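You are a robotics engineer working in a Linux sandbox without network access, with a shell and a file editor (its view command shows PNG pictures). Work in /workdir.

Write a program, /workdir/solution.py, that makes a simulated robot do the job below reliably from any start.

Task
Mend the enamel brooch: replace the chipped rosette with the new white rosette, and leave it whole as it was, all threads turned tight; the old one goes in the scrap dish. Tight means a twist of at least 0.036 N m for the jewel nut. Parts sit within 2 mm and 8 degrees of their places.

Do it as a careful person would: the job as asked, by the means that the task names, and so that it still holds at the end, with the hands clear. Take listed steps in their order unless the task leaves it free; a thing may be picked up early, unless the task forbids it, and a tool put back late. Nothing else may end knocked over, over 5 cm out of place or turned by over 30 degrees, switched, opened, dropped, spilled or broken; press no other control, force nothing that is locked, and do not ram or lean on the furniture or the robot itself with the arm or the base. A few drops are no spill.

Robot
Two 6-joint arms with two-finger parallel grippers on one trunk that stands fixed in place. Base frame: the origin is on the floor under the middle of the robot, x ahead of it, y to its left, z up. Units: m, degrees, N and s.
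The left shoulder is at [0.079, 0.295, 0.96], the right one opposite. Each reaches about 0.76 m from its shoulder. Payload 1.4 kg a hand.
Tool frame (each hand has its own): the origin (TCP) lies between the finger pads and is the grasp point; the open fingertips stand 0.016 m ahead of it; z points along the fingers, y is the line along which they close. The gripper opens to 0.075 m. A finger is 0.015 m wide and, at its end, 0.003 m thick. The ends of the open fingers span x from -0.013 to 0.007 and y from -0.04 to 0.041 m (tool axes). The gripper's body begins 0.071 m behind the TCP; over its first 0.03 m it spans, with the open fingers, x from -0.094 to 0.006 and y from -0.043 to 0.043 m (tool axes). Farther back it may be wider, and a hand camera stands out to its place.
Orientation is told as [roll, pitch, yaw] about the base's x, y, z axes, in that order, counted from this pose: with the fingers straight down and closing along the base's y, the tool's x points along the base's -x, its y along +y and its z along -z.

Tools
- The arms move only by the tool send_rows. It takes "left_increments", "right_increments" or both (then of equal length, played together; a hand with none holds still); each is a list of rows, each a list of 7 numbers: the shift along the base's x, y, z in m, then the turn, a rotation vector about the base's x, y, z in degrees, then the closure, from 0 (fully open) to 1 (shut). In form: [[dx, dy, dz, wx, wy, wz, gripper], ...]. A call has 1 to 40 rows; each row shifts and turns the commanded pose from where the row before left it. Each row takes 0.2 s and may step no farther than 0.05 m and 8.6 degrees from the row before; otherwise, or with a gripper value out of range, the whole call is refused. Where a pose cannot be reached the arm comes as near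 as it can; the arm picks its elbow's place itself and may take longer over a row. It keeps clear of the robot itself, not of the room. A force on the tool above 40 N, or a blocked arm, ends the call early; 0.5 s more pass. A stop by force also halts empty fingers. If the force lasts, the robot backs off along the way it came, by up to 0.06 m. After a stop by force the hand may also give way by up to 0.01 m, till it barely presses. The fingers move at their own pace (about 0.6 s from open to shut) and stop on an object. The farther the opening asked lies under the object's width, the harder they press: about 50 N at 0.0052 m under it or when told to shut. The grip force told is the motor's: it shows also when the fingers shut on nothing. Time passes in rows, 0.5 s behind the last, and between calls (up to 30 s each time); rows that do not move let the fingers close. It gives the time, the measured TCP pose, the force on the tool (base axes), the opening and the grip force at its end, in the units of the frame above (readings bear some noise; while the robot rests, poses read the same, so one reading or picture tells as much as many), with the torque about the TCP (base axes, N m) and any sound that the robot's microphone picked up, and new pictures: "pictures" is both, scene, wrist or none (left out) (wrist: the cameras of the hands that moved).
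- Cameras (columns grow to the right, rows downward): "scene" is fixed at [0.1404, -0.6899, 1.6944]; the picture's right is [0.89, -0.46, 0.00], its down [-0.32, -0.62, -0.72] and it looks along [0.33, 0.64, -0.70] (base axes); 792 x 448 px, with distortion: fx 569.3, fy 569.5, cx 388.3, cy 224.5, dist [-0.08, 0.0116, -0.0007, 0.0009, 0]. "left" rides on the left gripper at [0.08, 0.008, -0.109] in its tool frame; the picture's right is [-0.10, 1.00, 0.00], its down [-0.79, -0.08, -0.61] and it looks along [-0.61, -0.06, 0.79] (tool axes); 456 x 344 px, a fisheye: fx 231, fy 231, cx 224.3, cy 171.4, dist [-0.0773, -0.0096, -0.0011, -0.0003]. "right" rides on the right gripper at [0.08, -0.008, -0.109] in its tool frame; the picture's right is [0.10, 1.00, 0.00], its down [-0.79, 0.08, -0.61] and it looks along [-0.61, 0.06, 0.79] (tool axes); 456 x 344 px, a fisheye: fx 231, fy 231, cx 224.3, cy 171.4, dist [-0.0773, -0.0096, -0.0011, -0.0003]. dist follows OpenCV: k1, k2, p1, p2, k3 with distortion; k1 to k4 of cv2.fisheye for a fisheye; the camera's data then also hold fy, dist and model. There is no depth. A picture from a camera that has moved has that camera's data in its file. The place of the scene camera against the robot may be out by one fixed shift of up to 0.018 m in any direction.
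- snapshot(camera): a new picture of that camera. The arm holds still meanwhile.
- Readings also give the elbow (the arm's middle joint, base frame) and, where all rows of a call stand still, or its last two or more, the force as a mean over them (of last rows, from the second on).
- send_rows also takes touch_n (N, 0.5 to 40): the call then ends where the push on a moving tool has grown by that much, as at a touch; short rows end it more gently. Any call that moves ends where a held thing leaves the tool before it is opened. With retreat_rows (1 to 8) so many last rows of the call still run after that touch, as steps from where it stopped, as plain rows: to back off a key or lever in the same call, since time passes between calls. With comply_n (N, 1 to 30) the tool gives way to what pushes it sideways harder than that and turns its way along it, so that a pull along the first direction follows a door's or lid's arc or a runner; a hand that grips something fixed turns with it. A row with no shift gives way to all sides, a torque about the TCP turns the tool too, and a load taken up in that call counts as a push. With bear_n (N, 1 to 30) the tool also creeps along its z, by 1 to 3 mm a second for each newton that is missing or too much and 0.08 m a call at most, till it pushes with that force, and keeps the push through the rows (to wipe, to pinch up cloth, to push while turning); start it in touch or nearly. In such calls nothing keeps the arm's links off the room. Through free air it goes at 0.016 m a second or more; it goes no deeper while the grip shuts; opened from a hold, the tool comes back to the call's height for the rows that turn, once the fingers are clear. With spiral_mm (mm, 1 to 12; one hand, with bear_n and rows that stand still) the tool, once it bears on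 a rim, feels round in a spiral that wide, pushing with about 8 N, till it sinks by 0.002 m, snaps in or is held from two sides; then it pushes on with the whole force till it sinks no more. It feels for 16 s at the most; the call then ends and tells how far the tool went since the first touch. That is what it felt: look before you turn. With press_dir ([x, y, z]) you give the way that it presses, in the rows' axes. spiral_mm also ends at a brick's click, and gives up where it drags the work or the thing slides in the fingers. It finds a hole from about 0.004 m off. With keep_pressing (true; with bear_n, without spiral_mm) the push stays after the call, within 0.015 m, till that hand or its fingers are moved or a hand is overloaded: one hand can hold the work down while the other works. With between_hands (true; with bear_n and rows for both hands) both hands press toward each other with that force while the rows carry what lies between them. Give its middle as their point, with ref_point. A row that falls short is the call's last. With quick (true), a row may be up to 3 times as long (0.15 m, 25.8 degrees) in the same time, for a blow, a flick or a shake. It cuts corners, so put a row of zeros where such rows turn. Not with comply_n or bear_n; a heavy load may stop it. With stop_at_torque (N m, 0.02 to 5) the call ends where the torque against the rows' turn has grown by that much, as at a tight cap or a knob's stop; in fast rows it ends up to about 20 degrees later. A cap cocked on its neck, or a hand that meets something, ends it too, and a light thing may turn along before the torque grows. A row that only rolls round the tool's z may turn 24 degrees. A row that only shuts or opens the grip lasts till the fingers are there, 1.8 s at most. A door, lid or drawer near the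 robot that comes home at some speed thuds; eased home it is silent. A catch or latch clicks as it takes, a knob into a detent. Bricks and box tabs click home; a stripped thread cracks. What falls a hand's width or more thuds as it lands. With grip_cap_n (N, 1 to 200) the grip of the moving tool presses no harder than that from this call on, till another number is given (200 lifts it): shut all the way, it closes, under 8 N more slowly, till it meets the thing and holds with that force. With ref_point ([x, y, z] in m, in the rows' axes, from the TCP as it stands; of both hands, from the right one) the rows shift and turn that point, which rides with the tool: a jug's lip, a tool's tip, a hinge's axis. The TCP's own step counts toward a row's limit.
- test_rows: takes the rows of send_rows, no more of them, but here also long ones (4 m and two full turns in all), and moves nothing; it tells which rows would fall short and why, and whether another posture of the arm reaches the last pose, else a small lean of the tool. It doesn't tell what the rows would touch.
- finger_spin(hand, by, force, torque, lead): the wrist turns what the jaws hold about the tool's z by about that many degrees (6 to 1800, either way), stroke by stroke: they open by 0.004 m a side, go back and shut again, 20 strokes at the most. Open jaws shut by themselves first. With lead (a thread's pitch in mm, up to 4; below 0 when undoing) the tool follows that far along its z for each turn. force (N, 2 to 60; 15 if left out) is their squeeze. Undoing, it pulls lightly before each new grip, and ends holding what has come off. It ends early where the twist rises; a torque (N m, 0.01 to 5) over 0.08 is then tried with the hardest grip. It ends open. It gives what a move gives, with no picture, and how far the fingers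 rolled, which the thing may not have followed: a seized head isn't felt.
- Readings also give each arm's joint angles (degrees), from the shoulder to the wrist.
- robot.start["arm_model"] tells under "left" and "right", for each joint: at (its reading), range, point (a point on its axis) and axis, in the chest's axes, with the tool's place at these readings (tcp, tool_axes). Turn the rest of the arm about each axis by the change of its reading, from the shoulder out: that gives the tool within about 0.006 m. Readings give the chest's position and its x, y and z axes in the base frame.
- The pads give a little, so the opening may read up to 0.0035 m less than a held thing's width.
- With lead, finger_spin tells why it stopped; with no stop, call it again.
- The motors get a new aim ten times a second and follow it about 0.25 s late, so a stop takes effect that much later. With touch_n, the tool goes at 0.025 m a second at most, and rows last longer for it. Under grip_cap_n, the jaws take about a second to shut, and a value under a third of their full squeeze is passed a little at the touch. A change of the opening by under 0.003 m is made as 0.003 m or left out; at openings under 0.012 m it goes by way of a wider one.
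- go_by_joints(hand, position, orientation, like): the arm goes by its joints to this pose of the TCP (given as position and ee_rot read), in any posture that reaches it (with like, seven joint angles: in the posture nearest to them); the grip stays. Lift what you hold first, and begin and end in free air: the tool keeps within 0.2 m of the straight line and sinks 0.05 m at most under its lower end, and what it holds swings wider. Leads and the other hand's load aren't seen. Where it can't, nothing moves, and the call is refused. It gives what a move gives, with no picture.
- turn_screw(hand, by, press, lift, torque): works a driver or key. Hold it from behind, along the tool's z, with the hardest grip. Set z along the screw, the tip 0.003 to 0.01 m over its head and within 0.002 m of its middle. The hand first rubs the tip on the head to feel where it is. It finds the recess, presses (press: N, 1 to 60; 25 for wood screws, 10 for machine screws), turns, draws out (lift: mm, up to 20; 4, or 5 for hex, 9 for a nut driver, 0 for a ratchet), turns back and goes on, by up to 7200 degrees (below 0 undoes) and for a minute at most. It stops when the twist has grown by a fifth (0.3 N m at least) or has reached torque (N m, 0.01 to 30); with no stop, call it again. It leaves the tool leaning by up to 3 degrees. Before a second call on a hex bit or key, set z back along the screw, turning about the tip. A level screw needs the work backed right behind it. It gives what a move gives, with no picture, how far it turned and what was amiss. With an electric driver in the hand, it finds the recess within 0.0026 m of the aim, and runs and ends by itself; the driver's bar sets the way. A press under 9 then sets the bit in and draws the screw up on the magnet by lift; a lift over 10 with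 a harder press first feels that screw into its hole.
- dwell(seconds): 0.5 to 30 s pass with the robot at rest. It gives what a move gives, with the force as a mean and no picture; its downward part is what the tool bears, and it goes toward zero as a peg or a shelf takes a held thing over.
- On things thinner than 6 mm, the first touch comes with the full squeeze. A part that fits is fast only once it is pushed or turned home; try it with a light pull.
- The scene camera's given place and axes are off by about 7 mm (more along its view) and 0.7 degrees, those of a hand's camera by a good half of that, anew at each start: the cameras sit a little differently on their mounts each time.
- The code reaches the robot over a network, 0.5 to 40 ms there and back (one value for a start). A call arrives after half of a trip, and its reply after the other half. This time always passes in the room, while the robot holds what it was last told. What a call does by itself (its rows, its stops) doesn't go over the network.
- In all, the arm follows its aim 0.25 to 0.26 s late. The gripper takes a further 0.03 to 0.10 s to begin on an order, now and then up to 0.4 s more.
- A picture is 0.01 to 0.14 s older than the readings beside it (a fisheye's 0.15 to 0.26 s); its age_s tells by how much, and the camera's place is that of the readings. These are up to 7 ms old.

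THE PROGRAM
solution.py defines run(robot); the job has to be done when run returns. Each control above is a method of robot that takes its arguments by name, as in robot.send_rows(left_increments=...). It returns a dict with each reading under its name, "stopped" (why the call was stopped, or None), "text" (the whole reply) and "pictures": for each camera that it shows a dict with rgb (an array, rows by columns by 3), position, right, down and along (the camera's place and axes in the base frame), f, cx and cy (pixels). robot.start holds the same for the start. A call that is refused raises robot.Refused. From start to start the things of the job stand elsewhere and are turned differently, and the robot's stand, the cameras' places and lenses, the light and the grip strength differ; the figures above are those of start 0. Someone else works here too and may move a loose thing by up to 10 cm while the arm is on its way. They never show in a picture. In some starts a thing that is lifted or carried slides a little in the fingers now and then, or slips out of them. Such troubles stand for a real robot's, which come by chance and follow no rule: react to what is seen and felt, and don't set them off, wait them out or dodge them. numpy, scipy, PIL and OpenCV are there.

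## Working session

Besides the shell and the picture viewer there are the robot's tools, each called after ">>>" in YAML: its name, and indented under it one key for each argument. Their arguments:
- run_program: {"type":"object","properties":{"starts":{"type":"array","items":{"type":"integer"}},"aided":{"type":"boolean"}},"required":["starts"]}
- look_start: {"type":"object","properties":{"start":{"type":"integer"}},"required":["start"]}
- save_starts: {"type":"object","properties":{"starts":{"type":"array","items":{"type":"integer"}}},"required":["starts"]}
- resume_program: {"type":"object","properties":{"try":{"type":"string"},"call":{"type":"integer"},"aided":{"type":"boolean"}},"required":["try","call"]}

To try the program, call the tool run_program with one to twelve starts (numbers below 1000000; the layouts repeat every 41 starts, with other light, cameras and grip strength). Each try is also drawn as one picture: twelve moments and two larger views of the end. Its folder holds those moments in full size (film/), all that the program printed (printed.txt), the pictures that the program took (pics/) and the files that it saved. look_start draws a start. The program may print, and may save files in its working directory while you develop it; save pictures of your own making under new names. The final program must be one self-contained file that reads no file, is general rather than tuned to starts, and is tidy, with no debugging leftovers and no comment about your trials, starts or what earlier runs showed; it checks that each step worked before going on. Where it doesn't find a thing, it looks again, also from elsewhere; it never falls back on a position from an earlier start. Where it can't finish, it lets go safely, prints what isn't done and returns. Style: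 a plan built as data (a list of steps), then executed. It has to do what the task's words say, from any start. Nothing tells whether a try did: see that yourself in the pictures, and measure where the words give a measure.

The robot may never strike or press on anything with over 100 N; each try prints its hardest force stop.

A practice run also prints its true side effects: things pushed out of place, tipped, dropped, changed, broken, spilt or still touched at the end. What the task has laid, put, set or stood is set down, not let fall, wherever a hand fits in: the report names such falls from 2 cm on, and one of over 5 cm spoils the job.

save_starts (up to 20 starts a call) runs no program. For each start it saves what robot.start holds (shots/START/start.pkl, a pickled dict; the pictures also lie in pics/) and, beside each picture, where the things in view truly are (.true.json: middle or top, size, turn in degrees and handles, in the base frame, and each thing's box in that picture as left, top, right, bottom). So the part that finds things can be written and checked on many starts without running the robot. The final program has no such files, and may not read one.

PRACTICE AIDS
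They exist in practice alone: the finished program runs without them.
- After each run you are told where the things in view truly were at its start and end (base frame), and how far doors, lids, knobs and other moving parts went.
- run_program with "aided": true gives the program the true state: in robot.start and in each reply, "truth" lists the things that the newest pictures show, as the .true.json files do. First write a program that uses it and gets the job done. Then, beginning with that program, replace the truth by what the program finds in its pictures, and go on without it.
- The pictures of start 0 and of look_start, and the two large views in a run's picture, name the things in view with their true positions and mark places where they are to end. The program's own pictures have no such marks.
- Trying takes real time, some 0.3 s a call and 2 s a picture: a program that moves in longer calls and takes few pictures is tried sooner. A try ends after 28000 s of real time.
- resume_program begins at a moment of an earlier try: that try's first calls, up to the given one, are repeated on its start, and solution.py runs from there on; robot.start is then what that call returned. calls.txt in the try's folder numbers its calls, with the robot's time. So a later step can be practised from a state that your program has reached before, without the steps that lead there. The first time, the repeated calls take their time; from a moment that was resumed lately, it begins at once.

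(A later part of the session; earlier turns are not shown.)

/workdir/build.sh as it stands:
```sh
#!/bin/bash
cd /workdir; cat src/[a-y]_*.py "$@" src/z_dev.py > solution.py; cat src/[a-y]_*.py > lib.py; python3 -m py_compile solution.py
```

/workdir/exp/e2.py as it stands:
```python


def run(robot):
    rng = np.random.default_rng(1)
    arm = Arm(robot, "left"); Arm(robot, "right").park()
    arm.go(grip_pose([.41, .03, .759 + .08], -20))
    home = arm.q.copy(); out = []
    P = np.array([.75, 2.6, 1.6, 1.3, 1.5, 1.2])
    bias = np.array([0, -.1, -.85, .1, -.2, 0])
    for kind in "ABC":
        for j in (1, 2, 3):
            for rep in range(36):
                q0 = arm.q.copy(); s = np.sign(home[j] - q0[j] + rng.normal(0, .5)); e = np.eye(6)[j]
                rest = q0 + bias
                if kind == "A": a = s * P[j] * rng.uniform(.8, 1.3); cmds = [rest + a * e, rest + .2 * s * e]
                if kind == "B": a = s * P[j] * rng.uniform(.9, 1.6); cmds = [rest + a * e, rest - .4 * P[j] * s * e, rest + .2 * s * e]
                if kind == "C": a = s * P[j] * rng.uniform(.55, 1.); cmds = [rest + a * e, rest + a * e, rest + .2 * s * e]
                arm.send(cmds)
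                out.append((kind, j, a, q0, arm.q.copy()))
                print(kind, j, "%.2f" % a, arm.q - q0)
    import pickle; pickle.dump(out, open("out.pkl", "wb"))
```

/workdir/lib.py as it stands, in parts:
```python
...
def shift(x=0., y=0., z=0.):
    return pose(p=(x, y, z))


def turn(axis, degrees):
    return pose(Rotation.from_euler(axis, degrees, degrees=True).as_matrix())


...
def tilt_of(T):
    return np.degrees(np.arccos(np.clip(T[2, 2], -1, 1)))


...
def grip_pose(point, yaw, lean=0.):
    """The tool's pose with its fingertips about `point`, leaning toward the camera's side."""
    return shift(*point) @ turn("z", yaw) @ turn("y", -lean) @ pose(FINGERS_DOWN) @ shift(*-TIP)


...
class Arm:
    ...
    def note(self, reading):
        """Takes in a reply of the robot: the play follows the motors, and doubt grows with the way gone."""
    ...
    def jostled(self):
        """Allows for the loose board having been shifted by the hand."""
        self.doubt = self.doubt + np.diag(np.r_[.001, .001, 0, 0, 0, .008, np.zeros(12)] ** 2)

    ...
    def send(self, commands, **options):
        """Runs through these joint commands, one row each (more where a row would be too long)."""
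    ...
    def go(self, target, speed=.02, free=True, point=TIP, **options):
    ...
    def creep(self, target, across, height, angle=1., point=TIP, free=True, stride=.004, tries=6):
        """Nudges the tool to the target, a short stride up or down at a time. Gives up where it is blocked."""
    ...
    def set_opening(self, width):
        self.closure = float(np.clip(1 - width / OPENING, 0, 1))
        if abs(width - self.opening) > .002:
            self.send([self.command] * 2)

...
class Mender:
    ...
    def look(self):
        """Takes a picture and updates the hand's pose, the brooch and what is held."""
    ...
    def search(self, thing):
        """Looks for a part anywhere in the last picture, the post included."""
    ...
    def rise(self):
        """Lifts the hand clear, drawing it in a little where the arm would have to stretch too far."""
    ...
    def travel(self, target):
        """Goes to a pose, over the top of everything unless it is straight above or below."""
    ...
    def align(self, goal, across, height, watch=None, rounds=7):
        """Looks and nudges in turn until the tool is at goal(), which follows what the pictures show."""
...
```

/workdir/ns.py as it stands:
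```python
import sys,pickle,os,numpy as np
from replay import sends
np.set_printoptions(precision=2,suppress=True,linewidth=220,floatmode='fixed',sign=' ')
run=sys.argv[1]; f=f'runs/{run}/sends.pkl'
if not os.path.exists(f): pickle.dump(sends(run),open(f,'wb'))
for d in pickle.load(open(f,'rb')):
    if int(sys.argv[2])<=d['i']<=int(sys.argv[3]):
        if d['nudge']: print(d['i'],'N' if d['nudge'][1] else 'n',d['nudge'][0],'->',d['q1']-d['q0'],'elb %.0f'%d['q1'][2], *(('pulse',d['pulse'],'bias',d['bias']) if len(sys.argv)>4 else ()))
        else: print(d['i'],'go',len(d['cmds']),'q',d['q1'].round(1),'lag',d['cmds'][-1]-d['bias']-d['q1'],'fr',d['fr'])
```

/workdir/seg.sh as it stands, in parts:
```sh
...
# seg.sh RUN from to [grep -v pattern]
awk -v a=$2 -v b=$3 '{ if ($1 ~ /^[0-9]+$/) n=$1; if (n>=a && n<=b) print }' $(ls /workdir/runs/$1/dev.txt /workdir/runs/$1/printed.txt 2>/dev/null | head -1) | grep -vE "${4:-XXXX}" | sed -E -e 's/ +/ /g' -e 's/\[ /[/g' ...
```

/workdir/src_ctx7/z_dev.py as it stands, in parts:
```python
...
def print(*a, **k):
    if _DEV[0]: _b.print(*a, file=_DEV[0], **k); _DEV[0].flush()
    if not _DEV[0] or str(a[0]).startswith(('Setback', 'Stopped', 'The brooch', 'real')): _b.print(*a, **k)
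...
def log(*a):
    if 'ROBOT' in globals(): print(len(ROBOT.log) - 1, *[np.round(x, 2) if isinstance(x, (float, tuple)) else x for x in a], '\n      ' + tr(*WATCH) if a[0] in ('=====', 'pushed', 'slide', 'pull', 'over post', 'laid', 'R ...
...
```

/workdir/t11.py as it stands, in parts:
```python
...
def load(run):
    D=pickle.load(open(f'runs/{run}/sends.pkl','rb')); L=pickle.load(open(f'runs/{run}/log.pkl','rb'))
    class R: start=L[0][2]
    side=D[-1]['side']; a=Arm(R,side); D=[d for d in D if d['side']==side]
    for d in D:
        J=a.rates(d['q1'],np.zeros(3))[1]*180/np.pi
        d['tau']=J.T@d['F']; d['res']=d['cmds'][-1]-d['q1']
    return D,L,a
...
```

```bash
cd /workdir && grep -nE "TURN|tight\?|Setback|STOPPED" runs/033_start126/dev.txt | tail -22 | cut -c1-230; python3 ns.py 033_start126 770 830 x | cut -c1-200
```

```text
745:692 tight? False 1030.57 
753:699 TURN -180.0 gone -179.7 screwed 1210 tip [ 0.6   0.51 51.32] F [-0.4  0.3 -0.3] T [-0.01  0.04  0.01] open 13.2 grip 16.1 cmd-q [-0.1   0.51 -0.09  0.02  0.53 -0.26] None 
754:699 tight? False 1210.24 
762:709 TURN -180.0 gone -179.7 screwed 1390 tip [-0.97  0.67 50.26] F [-1.2  1.1  0.4] T [-0.03  0.01  0.02] open 13.2 grip 15.6 cmd-q [-0.08  0.51 -0.37  0.29  0.56 -0.18] None 
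763:709 tight? False 1389.96 
771:717 TURN -180.0 gone -179.8 screwed 1570 tip [-0.    0.47 47.99] F [-1.3  0.4 -0.5] T [ 0.   -0.04 -0.02] open 13.2 grip 15.9 cmd-q [-0.13  0.16 -0.16  0.3   0.39 -0.13] None 
772:717 tight? False 1569.77 
780:726 TURN -180.0 gone -179.7 screwed 1750 tip [-0.3  -0.29 48.5 ] F [-1.2  0.4 -0.1] T [-0.04 -0.03  0.  ] open 13.2 grip 15.3 cmd-q [-0.03  0.35 -0.35  0.49  0.47 -0.11] None 
781:726 tight? False 1749.52 
789:733 TURN -180.0 gone -179.7 screwed 1929 tip [ 1.86 -0.34 50.17] F [-2.6  1.8  0.5] T [-0.05  0.    0.02] open 13.2 grip 13.3 cmd-q [ 0.05  0.5  -0.26  0.36  0.65 -0.07] None 
790:733 tight? False 1929.24 
798:740 TURN -180.0 gone -179.7 screwed 2109 tip [ 1.63 -0.52 50.7 ] F [-0.8  0.8 -0.4] T [-0.01 -0.02  0.02] open 13.2 grip 15.4 cmd-q [-0.05  0.62 -0.14  0.24  0.49 -0.2 ] None 
799:740 tight? False 2108.94 
807:748 STOPPED stopped in row 19 (left hand): the torque grew by the amount asked; the commanded pose is now the measured one
809:748 TURN -180.0 gone -79.6 screwed 2189 tip [ 2.6   0.14 48.2 ] F [0.2 1.2 0.8] T [ 0.02  0.02 -0.12] open 12.6 grip 12.0 cmd-q [-0.09  0.26  0.1   0.07 -0.06  0.1 ] stopped in row 19 (left hand): the torque grew by the amount
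810:748 tight? True 2188.55 
833:Setback: the hand does not get to its place
880:Setback: the hand does not get to its place
927:Setback: the hand does not get to its place
953:Setback: the hand does not get to its place
979:Setback: the hand does not get to its place
1005:Setback: the hand does not get to its place
770 N [ 0.00  0.00  0.00  0.00  0.00 -2.05] -> [-0.00 -0.02  0.02  0.02 -0.00 -0.00] elb 95 pulse [ 0.96  2.37  1.50  1.46  1.05  2.04] bias [ 0.05 -0.25 -0.10 -0.22  0.02 -0.40]
772 N [ 0.00  0.00  0.00  0.00  0.00 -2.10] -> [ 0.01  0.01 -0.02  0.05  0.01 -0.05] elb 95 pulse [ 0.96  2.37  1.50  1.46  1.05  2.04] bias [ 0.05 -0.25 -0.10 -0.22  0.02 -0.40]
773 N [ 0.00  0.00  0.00  0.00  0.00 -2.10] -> [ 0.02 -0.01 -0.03  0.19 -0.00 -0.03] elb 95 pulse [ 0.96  2.37  1.50  1.46  1.05  2.04] bias [ 0.05 -0.25 -0.10 -0.22  0.02 -0.40]
774 N [ 0.00  0.18  0.00 -0.24  0.12 -2.10] -> [ 0.00  0.25 -0.01 -0.04  0.12  0.01] elb 95 pulse [ 0.96  2.37  1.50  1.46  1.05  2.04] bias [ 0.05 -0.25 -0.10 -0.22  0.02 -0.40]
775 N [ 0.00  0.00  0.00 -0.22  0.00 -2.10] -> [ 0.01 -0.03  0.02 -0.28 -0.01 -0.07] elb 95 pulse [ 0.96  2.36  1.50  1.54  1.05  2.04] bias [ 0.05 -0.26 -0.10 -0.25  0.02 -0.40]
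777 N [-0.29  0.00  0.00  0.00 -0.35 -2.04] -> [-0.09 -0.00 -0.01  0.16 -0.20  0.02] elb 95 pulse [ 0.96  2.36  1.50  1.53  1.05  2.04] bias [ 0.05 -0.26 -0.10 -0.25  0.02 -0.40]
778 N [-0.19  0.00  0.00 -0.17 -0.16 -2.04] -> [-0.14 -0.03  0.02 -0.28 -0.11  0.01] elb 95 pulse [ 1.01  2.36  1.50  1.53  1.09  2.04] bias [ 0.03 -0.26 -0.10 -0.25  0.01 -0.40]
779 N [ 0.00  0.00  0.00  0.00  0.00 -2.04] -> [ 0.06  0.01 -0.02  0.03  0.01 -0.01] elb 95 pulse [ 1.02  2.36  1.50  1.50  1.10  2.04] bias [ 0.02 -0.26 -0.10 -0.24  0.00 -0.40]
780 N [ 0.00  0.00  0.00  0.00  0.00 -2.04] -> [ 0.07  0.01  0.01  0.15  0.01 -0.01] elb 95 pulse [ 1.02  2.36  1.50  1.50  1.10  2.04] bias [ 0.02 -0.26 -0.10 -0.24  0.00 -0.40]
782 N [-0.23  0.00  0.00  0.00 -0.15 -2.04] -> [-0.16 -0.00 -0.03  0.04 -0.12  0.03] elb 95 pulse [ 1.02  2.36  1.50  1.50  1.10  2.04] bias [ 0.02 -0.26 -0.10 -0.24  0.00 -0.40]
783 N [ 0.00  0.00  0.00  0.00  0.27 -2.04] -> [ 0.08 -0.01  0.02  0.01  0.31 -0.02] elb 95 pulse [ 1.04  2.36  1.50  1.50  1.11  2.04] bias [ 0.02 -0.26 -0.10 -0.24  0.00 -0.40]
784 N [ 0.00  0.00  0.00  0.00  0.00 -2.04] -> [ 0.07  0.00 -0.01  0.06 -0.02  0.04] elb 95 pulse [ 1.04  2.36  1.50  1.50  1.10  2.04] bias [ 0.02 -0.26 -0.10 -0.24 -0.00 -0.40]
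785 N [ 0.00  0.00  0.00  0.00  0.00 -2.04] -> [ 0.02 -0.03  0.02  0.02  0.02 -0.04] elb 95 pulse [ 1.04  2.36  1.50  1.50  1.10  2.04] bias [ 0.02 -0.26 -0.10 -0.24 -0.00 -0.40]
786 go 3 q [ 40.90  34.70  94.90  48.70  98.90  89.90] lag [ 0.03  0.01  0.01 -0.10 -0.01 -2.03] fr [ 0.50  1.46  0.88  0.73  0.69  1.06]
787 go 7 q [ 40.90  32.30  92.30  53.70  98.80  92.10] lag [ 0.09  0.21 -0.02 -0.30 -0.03 -2.14] fr [ 0.50  1.46  0.88  0.73  0.69  1.06]
788 go 20 q [ 43.30  34.60  80.90  63.00  88.80  22.30] lag [ 0.01 -0.00  0.13 -0.03 -0.35 -2.72] fr [ 0.50  1.43  0.89  0.68  0.69  1.06]
790 go 18 q [ 40.90  33.10  92.80  53.00  98.50  90.60] lag [-0.02 -0.03 -0.31 -0.33  0.03 -2.85] fr [ 0.50  1.43  0.87  0.68  0.69  1.21]
792 N [ 0.00  0.62  0.00 -0.68  0.34 -2.10] -> [ 0.04  0.46  0.01 -0.92  0.39 -0.01] elb 93 pulse [ 1.04  2.36  1.50  1.50  1.10  2.04] bias [ 0.02 -0.25 -0.10 -0.28  0.00 -0.40]
793 N [ 0.00  0.00  0.00  0.37  0.00 -2.10] -> [ 0.04 -0.00 -0.03  0.86 -0.05  0.13] elb 93 pulse [ 1.04  2.40  1.50  1.44  1.09  2.04] bias [ 0.02 -0.23 -0.10 -0.25 -0.00 -0.40]
794 N [ 0.00  0.33  0.00 -0.67  0.18 -2.12] -> [-0.01  0.11  0.04 -0.75  0.27  0.05] elb 93 pulse [ 1.04  2.40  1.50  1.32  1.09  2.04] bias [ 0.02 -0.23 -0.10 -0.30 -0.00 -0.40]
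795 N [ 0.00  0.21  0.00  0.00 -0.23 -2.12] -> [ 0.00  0.02  0.00 -0.00 -0.10  0.20] elb 93 pulse [ 1.04  2.45  1.50  1.30  1.07  2.04] bias [ 0.02 -0.21 -0.10 -0.29 -0.01 -0.40]
796 N [ 0.00  0.18  0.00  0.00 -0.13 -2.12] -> [-0.04 -0.01  0.01 -0.00 -0.22 -0.17] elb 93 pulse [ 1.04  2.53  1.50  1.30  1.10  2.04] bias [ 0.02 -0.18 -0.10 -0.29 -0.03 -0.40]
798 N [ 0.00  0.00  0.00  0.00  0.00 -2.08] -> [-0.04 -0.00 -0.01  0.04  0.01 -0.11] elb 93 pulse [ 1.04  2.61  1.50  1.30  1.08  2.04] bias [ 0.02 -0.15 -0.10 -0.29 -0.02 -0.40]
799 N [ 0.00  0.00  0.00  0.00  0.00 -2.00] -> [ 0.09 -0.03  0.05 -0.01 -0.00  0.04] elb 93 pulse [ 1.04  2.61  1.50  1.30  1.08  2.04] bias [ 0.02 -0.15 -0.10 -0.29 -0.02 -0.40]
800 N [ 0.00  0.00  0.00  0.00  0.00 -2.00] -> [ 0.02 -0.00  0.00  0.00 -0.00  0.01] elb 93 pulse [ 1.04  2.61  1.50  1.30  1.08  2.04] bias [ 0.02 -0.15 -0.10 -0.29 -0.02 -0.40]
801 N [ 0.00  0.00  0.00  0.00  0.00 -2.00] -> [ 0.01 -0.00  0.01  0.00  0.01 -0.05] elb 93 pulse [ 1.04  2.61  1.50  1.30  1.08  2.04] bias [ 0.02 -0.15 -0.10 -0.29 -0.02 -0.40]
803 N [ 0.00  0.00  0.00  0.00  0.20 -2.04] -> [ 0.01  0.01 -0.02 -0.01  0.20  0.00] elb 93 pulse [ 1.04  2.61  1.50  1.30  1.08  2.04] bias [ 0.02 -0.15 -0.10 -0.29 -0.02 -0.40]
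804 N [ 0.00  0.00  0.00  0.00  0.00 -2.04] -> [ 0.01  0.01  0.01 -0.00 -0.00  0.00] elb 93 pulse [ 1.04  2.61  1.50  1.30  1.08  2.04] bias [ 0.02 -0.15 -0.10 -0.29 -0.02 -0.40]
805 N [ 0.00  0.00  0.00  0.00  0.00 -2.04] -> [ 0.01 -0.01  0.01  0.01 -0.00  0.00] elb 93 pulse [ 1.04  2.61  1.50  1.30  1.08  2.04] bias [ 0.02 -0.15 -0.10 -0.29 -0.02 -0.40]
806 N [ 0.00  0.00  0.00  0.00  0.00 -2.04] -> [-0.07  0.01 -0.04  0.03  0.01  0.02] elb 93 pulse [ 1.04  2.61  1.50  1.30  1.08  2.04] bias [ 0.02 -0.15 -0.10 -0.29 -0.02 -0.40]
808 N [ 0.00  0.00  0.00  0.00 -0.20 -2.07] -> [ 0.08  0.01  0.02 -0.05 -0.21 -0.01] elb 93 pulse [ 1.04  2.61  1.50  1.30  1.08  2.04] bias [ 0.02 -0.15 -0.10 -0.29 -0.02 -0.40]
809 N [ 0.00  0.00  0.00  0.00  0.00 -2.07] -> [ 0.02 -0.00  0.00  0.00 -0.00  0.01] elb 93 pulse [ 1.04  2.61  1.50  1.30  1.07  2.04] bias [ 0.02 -0.15 -0.10 -0.29 -0.02 -0.40]
810 N [ 0.00  0.00  0.00  0.00  0.00 -2.07] -> [ 0.00  0.00  0.00  0.00  0.00  0.00] elb 93 pulse [ 1.04  2.61  1.50  1.30  1.07  2.04] bias [ 0.02 -0.15 -0.10 -0.29 -0.02 -0.40]
811 N [ 0.00  0.00  0.00  0.00  0.00 -2.07] -> [ 0.00  0.00  0.00  0.00  0.00  0.00] elb 93 pulse [ 1.04  2.61  1.50  1.30  1.07  2.04] bias [ 0.02 -0.15 -0.10 -0.29 -0.02 -0.40]
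813 N [ 0.00  0.00  0.00  0.00  0.21 -2.07] -> [ 0.01  0.01 -0.06  0.04  0.27 -0.00] elb 93 pulse [ 1.04  2.61  1.50  1.30  1.07  2.04] bias [ 0.02 -0.15 -0.10 -0.29 -0.02 -0.40]
814 N [ 0.00  0.00  0.00  0.00  0.00 -2.07] -> [-0.00  0.02 -0.03  0.08 -0.05  0.01] elb 93 pulse [ 1.04  2.61  1.50  1.30  1.06  2.04] bias [ 0.02 -0.15 -0.10 -0.29 -0.02 -0.40]
815 N [ 0.00  0.00  0.00  0.00  0.00 -2.07] -> [ 0.02 -0.00  0.03 -0.06  0.00 -0.04] elb 93 pulse [ 1.04  2.61  1.50  1.30  1.06  2.04] bias [ 0.02 -0.15 -0.10 -0.29 -0.02 -0.40]
816 N [ 0.00  0.00  0.00  0.00  0.00 -2.07] -> [ 0.00  0.00  0.00  0.00  0.00  0.00] elb 93 pulse [ 1.04  2.61  1.50  1.30  1.06  2.04] bias [ 0.02 -0.15 -0.10 -0.29 -0.02 -0.40]
818 N [ 0.00  0.00  0.00  0.00 -0.17 -2.08] -> [ 0.01 -0.02  0.01 -0.03 -0.10 -0.00] elb 93 pulse [ 1.04  2.61  1.50  1.30  1.06  2.04] bias [ 0.02 -0.15 -0.10 -0.29 -0.02 -0.40]
819 N [ 0.00  0.00  0.00  0.00 -0.06 -2.08] -> [-0.00 -0.00 -0.01 -0.00 -0.21 -0.05] elb 93 pulse [ 1.04  2.61  1.50  1.30  1.08  2.04] bias [ 0.02 -0.15 -0.10 -0.29 -0.03 -0.40]
820 N [ 0.00  0.00  0.00  0.00  0.29 -2.08] -> [ 0.00 -0.02  0.04 -0.03  0.26  0.05] elb 93 pulse [ 1.04  2.61  1.50  1.30  1.04  2.04] bias [ 0.02 -0.15 -0.10 -0.29 -0.01 -0.40]
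821 N [ 0.00  0.00  0.00  0.00  0.00 -2.08] -> [ 0.00  0.00  0.00  0.00  0.00  0.00] elb 93 pulse [ 1.04  2.61  1.50  1.30  1.05  2.04] bias [ 0.02 -0.15 -0.10 -0.29 -0.01 -0.40]
823 N [ 0.00  0.00  0.00  0.00  0.00 -2.08] -> [-0.00  0.03 -0.08  0.11 -0.00 -0.09] elb 93 pulse [ 1.04  2.61  1.50  1.30  1.05  2.04] bias [ 0.02 -0.15 -0.10 -0.29 -0.01 -0.40]
824 N [ 0.00  0.00  0.00  0.00  0.00 -2.00] -> [-0.06 -0.00  0.01  0.01 -0.01  0.02] elb 93 pulse [ 1.04  2.61  1.50  1.30  1.05  2.04] bias [ 0.02 -0.15 -0.10 -0.29 -0.01 -0.40]
825 N [ 0.00  0.00  0.00  0.00  0.00 -2.00] -> [-0.02 -0.01  0.02  0.02  0.01  0.09] elb 93 pulse [ 1.04  2.61  1.50  1.30  1.05  2.04] bias [ 0.02 -0.15 -0.10 -0.29 -0.01 -0.40]
826 N [ 0.00  0.00  0.00  0.00  0.00 -2.09] -> [ 0.02  0.03 -0.05  0.18 -0.05  0.08] elb 93 pulse [ 1.04  2.61  1.50  1.30  1.05  2.04] bias [ 0.02 -0.15 -0.10 -0.29 -0.01 -0.40]
828 N [ 0.00  0.63  0.00 -0.48  0.00 -2.11] -> [ 0.08  0.86  0.04 -0.47 -0.00  0.02] elb 93 pulse [ 1.04  2.61  1.50  1.30  1.05  2.04] bias [ 0.02 -0.15 -0.10 -0.29 -0.01 -0.40]
829 N [-0.25  0.54  0.00 -0.50 -0.14 -2.11] -> [ 0.00  0.63  0.06 -0.46 -0.00  0.12] elb 93 pulse [ 1.04  2.55  1.50  1.30  1.05  2.04] bias [ 0.02 -0.17 -0.10 -0.29 -0.01 -0.40]
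830 N [-0.24  0.52  0.00 -0.46 -0.12 -2.12] -> [-0.11  0.44 -0.00 -0.45 -0.20  0.09] elb 93 pulse [ 1.13  2.53  1.50  1.31  1.11  2.04] bias [-0.02 -0.18 -0.10 -0.30 -0.04 -0.40]
```

```bash
cd /workdir && for s in 106 133 120 127 113; do echo "### $s"; grep -nE -B3 -A4 "left the tool; the commanded pose is now the measured one$|pink rosette is not where" runs/033_start$s/dev.txt | grep -vE "TEXT|Setback: stopped|fit back" | sed -E -e 's/ +/ /g' -e 's/\[ /[/g' -e 's/ \| board.*//' -e 's/^[0-9]+[-:]//' -e 's/the held thing.*//' | cut -c1-175; done; cat ex/e2.py | head -30
```

```text
### 106
294 look True 0.99 tip [-76.78 28.4 70.86] tilt 17.0 yaw -23.3 open 26.2 jump [0.25 -0.1 -0.87] 
294 fit yellow rosette [-77.96 29.54 65.71] yaw -28.9 tilt 0.6 share 0.688 in hand [2.97 0.59 4.48] 
295 STOPPED stopped in row 11 (left hand): 
295 RECOVER 
 jewel [-76 -31 6] y-61 t0 | yellow [-75 28 3] y-83 t0 | pink [0 -1 35] y-84 t0 | chipped [0 -1 30] y-84 t0 | new [-40 95 11] y-80 t0 | back [-12 0 32] y-90 t0
300 fit pink rosette [-0.06 -0.76 32.58] yaw 35.8 tilt 0.0 share 1.000 
300 fit yellow rosette [-74.97 27.71 -0.02] yaw -22.5 tilt 0.0 share 1.000 
--
462 fit new rosette [-39.4 94.42 7.99] yaw 10.0 tilt 0.3 share 1.000 
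462 miss [-0.63 0.28 -0.69 -0.29 -0.46 0.05] 
463 STOPPED stopped in row 1 (left hand): 
463 RECOVER 
 jewel [-76 -31 6] y-61 t0 | yellow [-75 28 3] y-83 t0 | pink [-60 -74 3] y-84 t0 | chipped [21 -155 7] y-77 t0 | new [-39 107 11] y-74 t17 | back [-12 0 32] y-90 t0
464 STOPPED stopped in row 2 (left hand): 
464 RECOVER 
 jewel [-76 -31 6] y-61 t0 | yellow [-75 28 3] y-83 t0 | pink [-60 -74 3] y-84 t0 | chipped [21 -155 7] y-77 t0 | new [-38 111 10] y-72 t15 | back [-12 0 32] y-90 t0
469 fit new rosette [-42.36 94.22 7.99] yaw 0.8 tilt 0.1 share 0.111 
471 look True 0.99 tip [-68.94 66.95 109.9 ] tilt 0.2 yaw -6.8 open 11.9 jump [-1.7 1.25 -1.19] 
### 133
452 fit new rosette [-39.42 94.62 7.96] yaw 9.9 tilt 0.3 share 0.958 
452 miss [-0.29 0.75 -0.63 -0.44 -0.35 -0.17] 
453 STOPPED stopped in row 1 (left hand): 
453 RECOVER 
 jewel [-76 0 6] y-4 t0 | yellow [-76 -59 3] y-91 t0 | pink [15 211 3] y-91 t0 | chipped [20 -155 7] y-118 t0 | new [-38 102 11] y-74 t0 | back [-11 0 32] y-91 t0
458 fit new rosette [-38.37 102.15 8.01] yaw 16.2 tilt 0.0 share 1.000 
458 take new rosette -6.27 18 
### 120
521 fit pink rosette [-73.35 -104.53 -0.03] yaw 31.0 tilt 0.1 share 0.944 
521 miss [-0.54 -0.71 -0.37 0.03 -0.73 0.06] 
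522 STOPPED stopped in row 4 (right hand): 
522 RECOVER 
 jewel [-61 -62 6] y-29 t0 | yellow [-75 14 3] y-88 t0 | pink [-73 -103 3] y-84 t0 | chipped [17 -156 7] y-111 t0 | new [0 1 30] y-86 t0 | back [-11 0 32] y-90 t0
527 fit new rosette [0.4 0.84 27. ] yaw 3.9 tilt 0.2 share 1.000 
527 fit pink rosette [-71.56 -105.52 -0.01] yaw 37.7 tilt 0.0 share 1.000 
### 127
381 look True 1.00 tip [-39.33 94.58 11.53] tilt 0.7 yaw -12.6 open 54.0 jump [0.12 -0. 0.09] 
381 fit new rosette [-39.79 94.39 8. ] yaw 9.7 tilt 0.1 share 0.982 
382 STOPPED stopped in row 11 (left hand): 
382 RECOVER 
 jewel [46 44 6] y30 t0 | yellow [58 1 3] y-86 t0 | pink [-62 -73 3] y-86 t0 | chipped [23 -166 7] y-20 t0 | new [-10 88 7] y-81 t10 | back [-11 -1 32] y-90 t0
386 fit new rosette [-38.41 95.06 8.01] yaw 10.4 tilt 0.0 share 0.083 
388 look True 1.00 tip [-69.54 65.67 111.41] tilt 0.1 yaw -16.2 open 36.5 jump [-1.09 1.2 -0.48] 
### 113
543 look True 0.98 tip [-75.33 -104.77 22.85] tilt 17.8 yaw 30.2 open 58.6 jump [0.64 0.48 0.5 ] 
543 fit pink rosette [-74.19 -105.55 0. ] yaw 30.1 tilt 0.0 share 0.000 
Setback: the pink rosette is not where it was
543 RECOVER 
 jewel [-75 -45 6] y-52 t0 | yellow [-73 15 3] y-91 t0 | pink [-31 -57 3] y-84 t0 | chipped [18 -151 7] y-111 t0 | new [0 1 30] y-86 t0 | back [-11 0 32] y-90 t0
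547 fit new rosette [-0.23 0.46 27.01] yaw 4.0 tilt 0.2 share 1.000 
547 fit pink rosette [-74.19 -105.55 0. ] yaw 30.1 tilt 0.0 share 0.000 

JUMP = ('028_start10', 34)
def EXPERIMENT(m):
    a = m.arm
    np.set_printoptions(precision=2, suppress=True, linewidth=250, floatmode='fixed', sign=' ')
    e = np.eye(6)
    m.travel(grip_pose([0, 0, .072], -88, 18))
    c = a.command.copy()
    print('q', a.q, 'bias', a.bias)
    def series(tag, f, n=14, js=(2,)):
        out = []
        for i in range(n):
            f(i); out.append(a.q - c)
        out = np.array(out); print(tag); [print('    j%d' % j, out[:, j]) for j in js]
    def raw(*rows): a.note(m.robot.send_rows(left_increments=[[*map(float, r), 0.] for r in rows]))
    a.closure = 0.
    series('base .25', lambda i: a.send([c + (-1) ** i * .25 * e[0], c]), js=(0, 2))
    series('base 1', lambda i: a.send([c + (-1) ** i * 1. * e[0], c]), js=(0, 2))
    series('base 1 slow', lambda i: a.send([c + (-1) ** i * t * e[0] for t in (.33, .67, 1, .67, .33, 0)]), js=(0, 2))
    series('shoulder .8', lambda i: a.send([c + (-1) ** i * .8 * e[1], c]), js=(1, 2))
    series('z 1mm', lambda i: raw((-1) ** i * .001 * e[2], (-1) ** i * -.001 * e[2]))
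    series('z 4mm', lambda i: raw((-1) ** i * .004 * e[2], (-1) ** i * -.004 * e[2]))
    series('x .2mm', lambda i: raw((-1) ** i * .0002 * e[0], (-1) ** i * -.0002 * e[0]))
    series('wrist2 1.4', lambda i: a.send([c + (-1) ** i * 1.4 * e[4], c]), js=(4, 2))
    series('wrist1 1.2', lambda i: a.send([c + (-1) ** i * 1.2 * e[3], c]), js=(3, 2))
    series('roll 6', lambda i: a.send([c + (-1) ** i * 6 * e[5], c]))
```

```bash
cd /workdir && grep -hE " touch| mount" runs/033_start*/dev.txt | grep touch | cut -c1-80; for s in 106 133 120 127 113 123 136 135 140 125; do echo "## $s"; python3 - <<E
import re
L=open('runs/033_start$s/dev.txt').read().split('\n')
# the look right after a shut on a rosette
name=None
for i,l in enumerate(L):
    m=re.match(r'(\d+) take (\w+) \w+ (\S+) (\d+)',l)
    if m: name,lean,op=m[2],m[4],None
    m=re.match(r'(\d+) look True \S+ tip \[(.*?)\] tilt (\S+) yaw \S+ open (\S+)',l)
    if m and name:
        o=float(m[4])
        if op and op-o>8:
            f=re.search(r'\[(.*?)\]',L[i+1]); z=float(f[1].split()[2]) if f else 0
            print(name,'L'+lean,'dz %.1f'%(float(m[2].split()[2])-z),'open',o,end=' | '); name=None
        op=o
print()
E
done; python3 ov.py 033_start106 2 2 462,471 "(60,0,400,300)"
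```

```text
31 touch 1.47 0.29 [1.  0.2 1.7] 
30 touch 2.14 0.41 [ 1.1 -0.1  1.7] 
28 touch 1.89 0.28 [1.9 0.2 1.5] 
35 touch 1.76 0.26 [ 2.5 -2.   1.7] 
32 touch 1.81 0.37 [0.7 0.1 2.3] 
35 touch 1.57 0.31 [-0.5 -0.8  0.7] 
38 touch 1.86 0.16 [-0.9  1.4 -0.1] 
44 touch 1.88 0.16 [ 1.6 -0.8  2.4] 
30 touch 2.35 0.54 [ 4.  -1.7  2.6] 
30 touch 2.0 0.35 [0.6 1.8 2.4] 
34 touch 1.78 0.51 [0.9 0.7 2. ] 
32 touch 1.6 0.41 [-2.8  0.9  2.1] 
## 106
yellow L18 dz 16.4 open 26.2 | pink L18 dz 10.8 open 38.9 | chipped L18 dz 4.6 open 52.7 | new L18 dz 82.9 open 11.9 | 
## 133
yellow L18 dz 16.6 open 26.2 | pink L18 dz 10.2 open 39.1 | chipped L18 dz 5.0 open 52.9 | new L18 dz -13.6 open 52.9 | new L18 dz -21.2 open 52.6 | pink L18 dz -21.0 open 38.9 | yellow L18 dz -20.7 open 26.0 | jewel L26 dz -20.7 open 13.2 | 
## 120
yellow L18 dz 16.8 open 25.9 | pink L18 dz 11.0 open 38.9 | chipped L18 dz 4.7 open 52.7 | new L18 dz -14.3 open 52.7 | pink L18 dz -22.0 open 39.0 | yellow L18 dz -21.2 open 25.9 | jewel L22 dz -21.3 open 13.3 | 
## 127
yellow L0 dz 14.3 open 26.4 | pink L0 dz 8.2 open 39.1 | chipped L0 dz 3.4 open 53.5 | new L0 dz -15.5 open 54.0 | 
## 113
yellow L18 dz 17.2 open 26.0 | pink L18 dz 11.3 open 38.9 | chipped L14 dz 5.3 open 52.7 | new L18 dz -14.1 open 52.8 | pink L0 dz -23.2 open 39.0 | yellow L18 dz -21.7 open 26.1 | jewel L19 dz -21.7 open 12.4 | new L14 dz 4.9 open 53.1 | pink L18 dz 11.4 open 38.8 | 
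## 123
yellow L18 dz 15.9 open 26.2 | pink L18 dz 11.1 open 38.9 | chipped L18 dz 5.3 open 52.4 | new L18 dz -13.6 open 52.7 | pink L18 dz -21.3 open 38.9 | yellow L18 dz -21.7 open 26.4 | jewel L22 dz -21.3 open 13.3 | 
## 136
yellow L18 dz 16.1 open 26.4 | pink L18 dz 11.0 open 38.7 | chipped L18 dz 5.5 open 52.4 | new L18 dz -13.6 open 52.7 | pink L18 dz -22.1 open 38.7 | yellow L18 dz -21.6 open 26.0 | jewel L26 dz -21.7 open 12.7 | 
## 135
yellow L14 dz 16.0 open 26.3 | pink L14 dz 10.9 open 38.7 | chipped L14 dz 5.0 open 52.6 | new L18 dz -14.0 open 52.9 | pink L18 dz -22.2 open 38.9 | yellow L14 dz -22.7 open 26.3 | jewel L16 dz -22.0 open 12.3 | 
## 140
yellow L14 dz 15.7 open 26.4 | pink L14 dz 9.8 open 39.1 | chipped L14 dz 4.2 open 53.4 | new L14 dz -15.2 open 53.6 | pink L18 dz -22.0 open 38.9 | yellow L14 dz -22.5 open 26.1 | jewel L16 dz -22.4 open 12.5 | 
## 125
yellow L6 dz 15.0 open 26.2 | pink L6 dz 9.4 open 39.1 | chipped L6 dz 3.7 open 53.6 | new L6 dz -14.9 open 54.0 | pink L6 dz -22.5 open 39.1 | yellow L6 dz -24.6 open 26.2 | jewel L10 dz -22.9 open 12.5 | new L6 dz 4.0 open 53.6 | yellow L6 dz 15.0 open 26.2 | 
```

View /workdir/my/v.png

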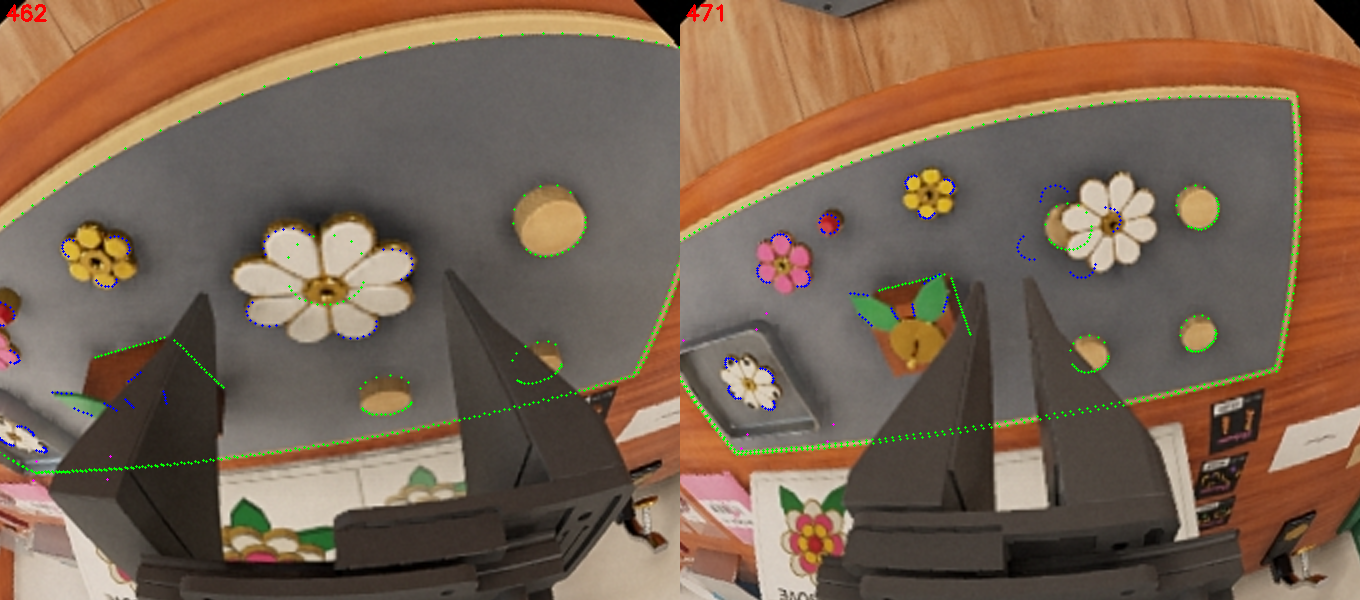

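```bash
cd /workdir && python3 - <<'E'
import pickle,numpy as np
for s,a,b in ((106,461,464),(133,451,453),(120,520,522),(127,380,382),(106,293,295)):
    L=pickle.load(open(f'runs/033_start{s}/log.pkl','rb'))
    for i in range(a,b+1):
        n,k,o=L[i]
        side='right' if s==120 else 'left'
        if n=='send_rows': print(s,i,len(k[side+'_increments']),np.array(o[side+'_position'])*1e3,o[side+'_ee_rot'],o[side+'_gripper_width'],o[side+'_grip_force'],o['time'], 'sumrows',np.round(np.sum(k[side+'_increments'],0)[:3]*1e3,1))
    del L
E
grep -n "=====" runs/033_start128/dev.txt | head -5; grep -n "=====" runs/033_start126/dev.txt | tail -2
cat > ex/e3.py <<'E'

JUMP = ('033_start128', 45)
def EXPERIMENT(m):
    a = m.arm
    def touch(x, y, yaw, lean, z0=0., opening=.03):
        target = grip_pose([x, y, z0], yaw, lean)
        a.set_opening(opening)
        m.travel(shift(z=.016) @ target)
        m.align(lambda: shift(z=.008) @ target, .001, .002)
        a.creep(shift(z=-.002) @ target, .002, .001, free=False, stride=.002, tries=1)
        a.jostled(); m.look()
        log('EXP touch', x, y, 'lean', lean, 'tip', a.tip * 1e3, 'tilt', 180 - tilt_of(a.tool), 'F', np.array(a.reading[a.side + '_ft_force']))
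        a.creep(shift(z=.01) @ target, .002, .002)
    for lean in (0, 6, 10, 14, 18, 26, -10):
        touch(0.03, -.06, -20, lean)
    # re-synchronising
    s = a.side
    m.rise()
    for k in range(2):
        r = a.reading; q0 = a.q.copy()
        a.send([a.command + np.array([0, .8, -.5, .5, .5, .6])])
        r = a.reading; q0 = a.q.copy()
        o = m.robot.go_by_joints(hand=s, position=list(r[s + '_position']), orientation=list(r[s + '_ee_rot']), like=list(r[s + '_joint angles']))
        a.note(o); a.command = q0.copy(); a.unsent = np.zeros(6)
        log('EXP sync', a.q - q0, 'dt', o['time'] - r['time'], o['text'][:200])
        for sg in (1, -1):
            a.go(shift(sg * .02, sg * .02, sg * .01) @ turn('z', sg * 10) @ a.tool, free=False)
            log('EXP lag', a.command - a.bias - a.q)
E
./build.sh ex/e3.py
```

```text
106 461 2 [515.8 223.5 788.3] [-0.8, -19.3, -10.0] 0.0737 0.1 653.8 sumrows [-0.2  0.1 -0.1]
106 463 4 [517.4 221.7 792. ] [-1.2, -19.8, -10.0] 0.0235 3.5 657.6 sumrows [0. 0. 0.]
106 464 3 [518.5 221.1 793.1] [-1.3, -20.1, -10.0] 0.0146 0.1 658.2 sumrows [0. 0. 0.]
133 451 2 [465.3 120.1 788.1] [-1.2, -19.1, -14.6] 0.0736 0.1 647.7 sumrows [ 0.7 -0.3  1. ]
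133 453 4 [468.4 118.4 791.7] [-1.8, -19.9, -14.5] 0.0224 0.1 651.5 sumrows [0. 0. 0.]
120 520 2 [ 433.  -175.2  777.5] [0.1, -16.9, 30.4] 0.0586 0.0 687.0 sumrows [0.7 0.2 0.8]
120 522 4 [ 437.7 -175.   780.3] [-0.3, -17.8, 30.4] 0.0289 0.1 689.5 sumrows [0. 0. 0.]
127 380 4 [319.3 173.6 784.6] [0.1, 2.3, -11.9] 0.054 16.1 556.0 sumrows [0. 0. 0.]
127 382 13 [318.7 174.5 845.6] [0.0, 2.2, -12.0] 0.0425 0.1 558.9 sumrows [ 0.2  0.  62.2]
106 293 8 [477.7 157.5 846.4] [-1.2, -18.8, -20.6] 0.0262 14.9 484.8 sumrows [-75.8  31.4  -0.2]
106 295 11 [478.1 157.1 797.6] [-1.2, -18.9, -20.6] 0.0143 0.1 488.0 sumrows [  0.3   0.2 -51. ]
1:0 ===== choose_arm 
3:1 ===== survey 
38:27 ===== feel_mat 
51:45 ===== lay_aside jewel nut 
193:190 ===== lay_aside yellow rosette 
598:555 ===== screw_on jewel nut 
669:620 ===== tighten jewel nut 
```

>>> resume_program:
  try: "033_start128"
  call: 45
  aided: true

```text
start 128: the program ran to its end; ended at 156 s after 116 calls; force stops 0; side effects: none; picture: runs/034_start128/film.png
truly, at the start (base frame, m): new white rosette middle [0.318, 0.175, 0.77], turned -80.0 degrees; pink rosette middle [0.358, 0.08, 0.794], turned -90.0 degrees; yellow rosette middle [0.358, 0.08, 0.8], turned -90.0 degrees; jewel nut middle [0.358, 0.08, 0.809], turned -90.0 degrees; chipped rosette middle [0.358, 0.08, 0.789], turned -90.0 degrees; scrap dish top [0.378, -0.08, 0.763], turned 180.0 degrees; scrap dish middle [0.378, -0.08, 0.768], turned -90.0 degrees; brooch back middle [0.347, 0.08, 0.791], turned -90.0 degrees; brooch board middle [0.358, 0.08, 0.766], turned -90.0 degrees; orange earring card middle [0.53, 0.3, 0.753], turned -85.0 degrees; brooch leaflet middle [0.602, 0.03, 0.883], turned -90.0 degrees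; purple earring card middle [0.615, 0.295, 0.753], turned -94.0 degrees; thank you card middle [0.6, 0.425, 0.75], turned -94.0 degrees; padded mailer middle [0.58, -0.27, 0.757], turned -88.0 degrees
truly, at the end (base frame, m): new white rosette middle [0.318, 0.175, 0.77], turned -80.0 degrees; pink rosette middle [0.358, 0.08, 0.794], turned -90.0 degrees; yellow rosette middle [0.358, 0.08, 0.8], turned -90.0 degrees; jewel nut middle [0.358, 0.08, 0.809], turned -90.0 degrees; chipped rosette middle [0.358, 0.08, 0.789], turned -90.0 degrees; scrap dish top [0.378, -0.08, 0.763], turned 180.0 degrees; brooch back middle [0.347, 0.08, 0.791], turned -90.0 degrees; brooch board middle [0.358, 0.08, 0.766], turned -90.0 degrees; scrap dish middle [0.378, -0.08, 0.768], turned -90.0 degrees; brooch leaflet middle [0.602, 0.03, 0.883], turned -90.0 degrees; scarf middle [0.414, -0.494, 0.773], its own corners [[0.385, -0.521, 0.755], [0.335, -0.58, 0.797], [0.347, -0.408, 0.75], [0.449, -0.391, 0.75]], 23% lying open; orange earring card middle [0.53, 0.3, 0.753], turned -85.0 degrees; purple earring card middle [0.615, 0.295, 0.753], turned -94.0 degrees; padded mailer middle [0.58, -0.27, 0.757], turned -88.0 degrees; bracelet sleeve middle [0.596, -0.415, 0.756], turned -90.0 degrees; bracelet sleeve middle [0.596, -0.52, 0.756], turned -90.0 degrees
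truly, parts that move: label printer print button slides from 0 (shut) to 2 (open) mm: -0 at the start, -0 to -0 on the way, -0 at the end
Stopped, as the place is out of the arm's reach. Not done: unscrew the jewel nut and lay it aside; lay the yellow rosette aside; lay the pink rosette aside; put the chipped rosette in the scrap dish; put the new rosette on the post; put the pink rosette on the post; put the yellow rosette on the post; start the jewel nut on its thread; turn the jewel nut tight; check the brooch and take the hand clear.
real 156 cpu 2 calls 162
```

```bash
cd /workdir && grep -hE "EXP|Error|Trace|Setback|REFUSED|TEXT" $(ls -d runs/034*)/dev.txt $(ls -d runs/034*)/printed.txt | cut -c1-260
```

```text
59 EXP touch 0.03 -0.06 lean 0 tip [ 29.61 -58.56   2.04] tilt 0.49 F [ 4.  -1.6  2.6] 
74 EXP touch 0.03 -0.06 lean 6 tip [ 29.33 -59.44   2.58] tilt 5.57 F [ 0.4 -1.1  1. ] 
88 EXP touch 0.03 -0.06 lean 10 tip [ 30.31 -59.45   2.91] tilt 9.48 F [-2.5  2.5  0.3] 
103 EXP touch 0.03 -0.06 lean 14 tip [ 30.52 -60.5    3.28] tilt 13.6 F [-0.2  0.2  2.4] 
115 EXP touch 0.03 -0.06 lean 18 tip [ 30.46 -59.84   3.6 ] tilt 17.51 F [-0.1  0.8  2.4] 
128 EXP touch 0.03 -0.06 lean 26 tip [ 29.99 -59.46   4.35] tilt 25.3 F [-1.2  1.5  3.1] 
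152 EXP touch 0.03 -0.06 lean -10 tip [ 31.19 -60.54   3.28] tilt 10.07 F [-1.2  0.5  0.4] 
157 EXP sync [-0.05 -0.06  0.05 -0.01 -0.01 -0.02] dt 0.7 time: 151.4
```

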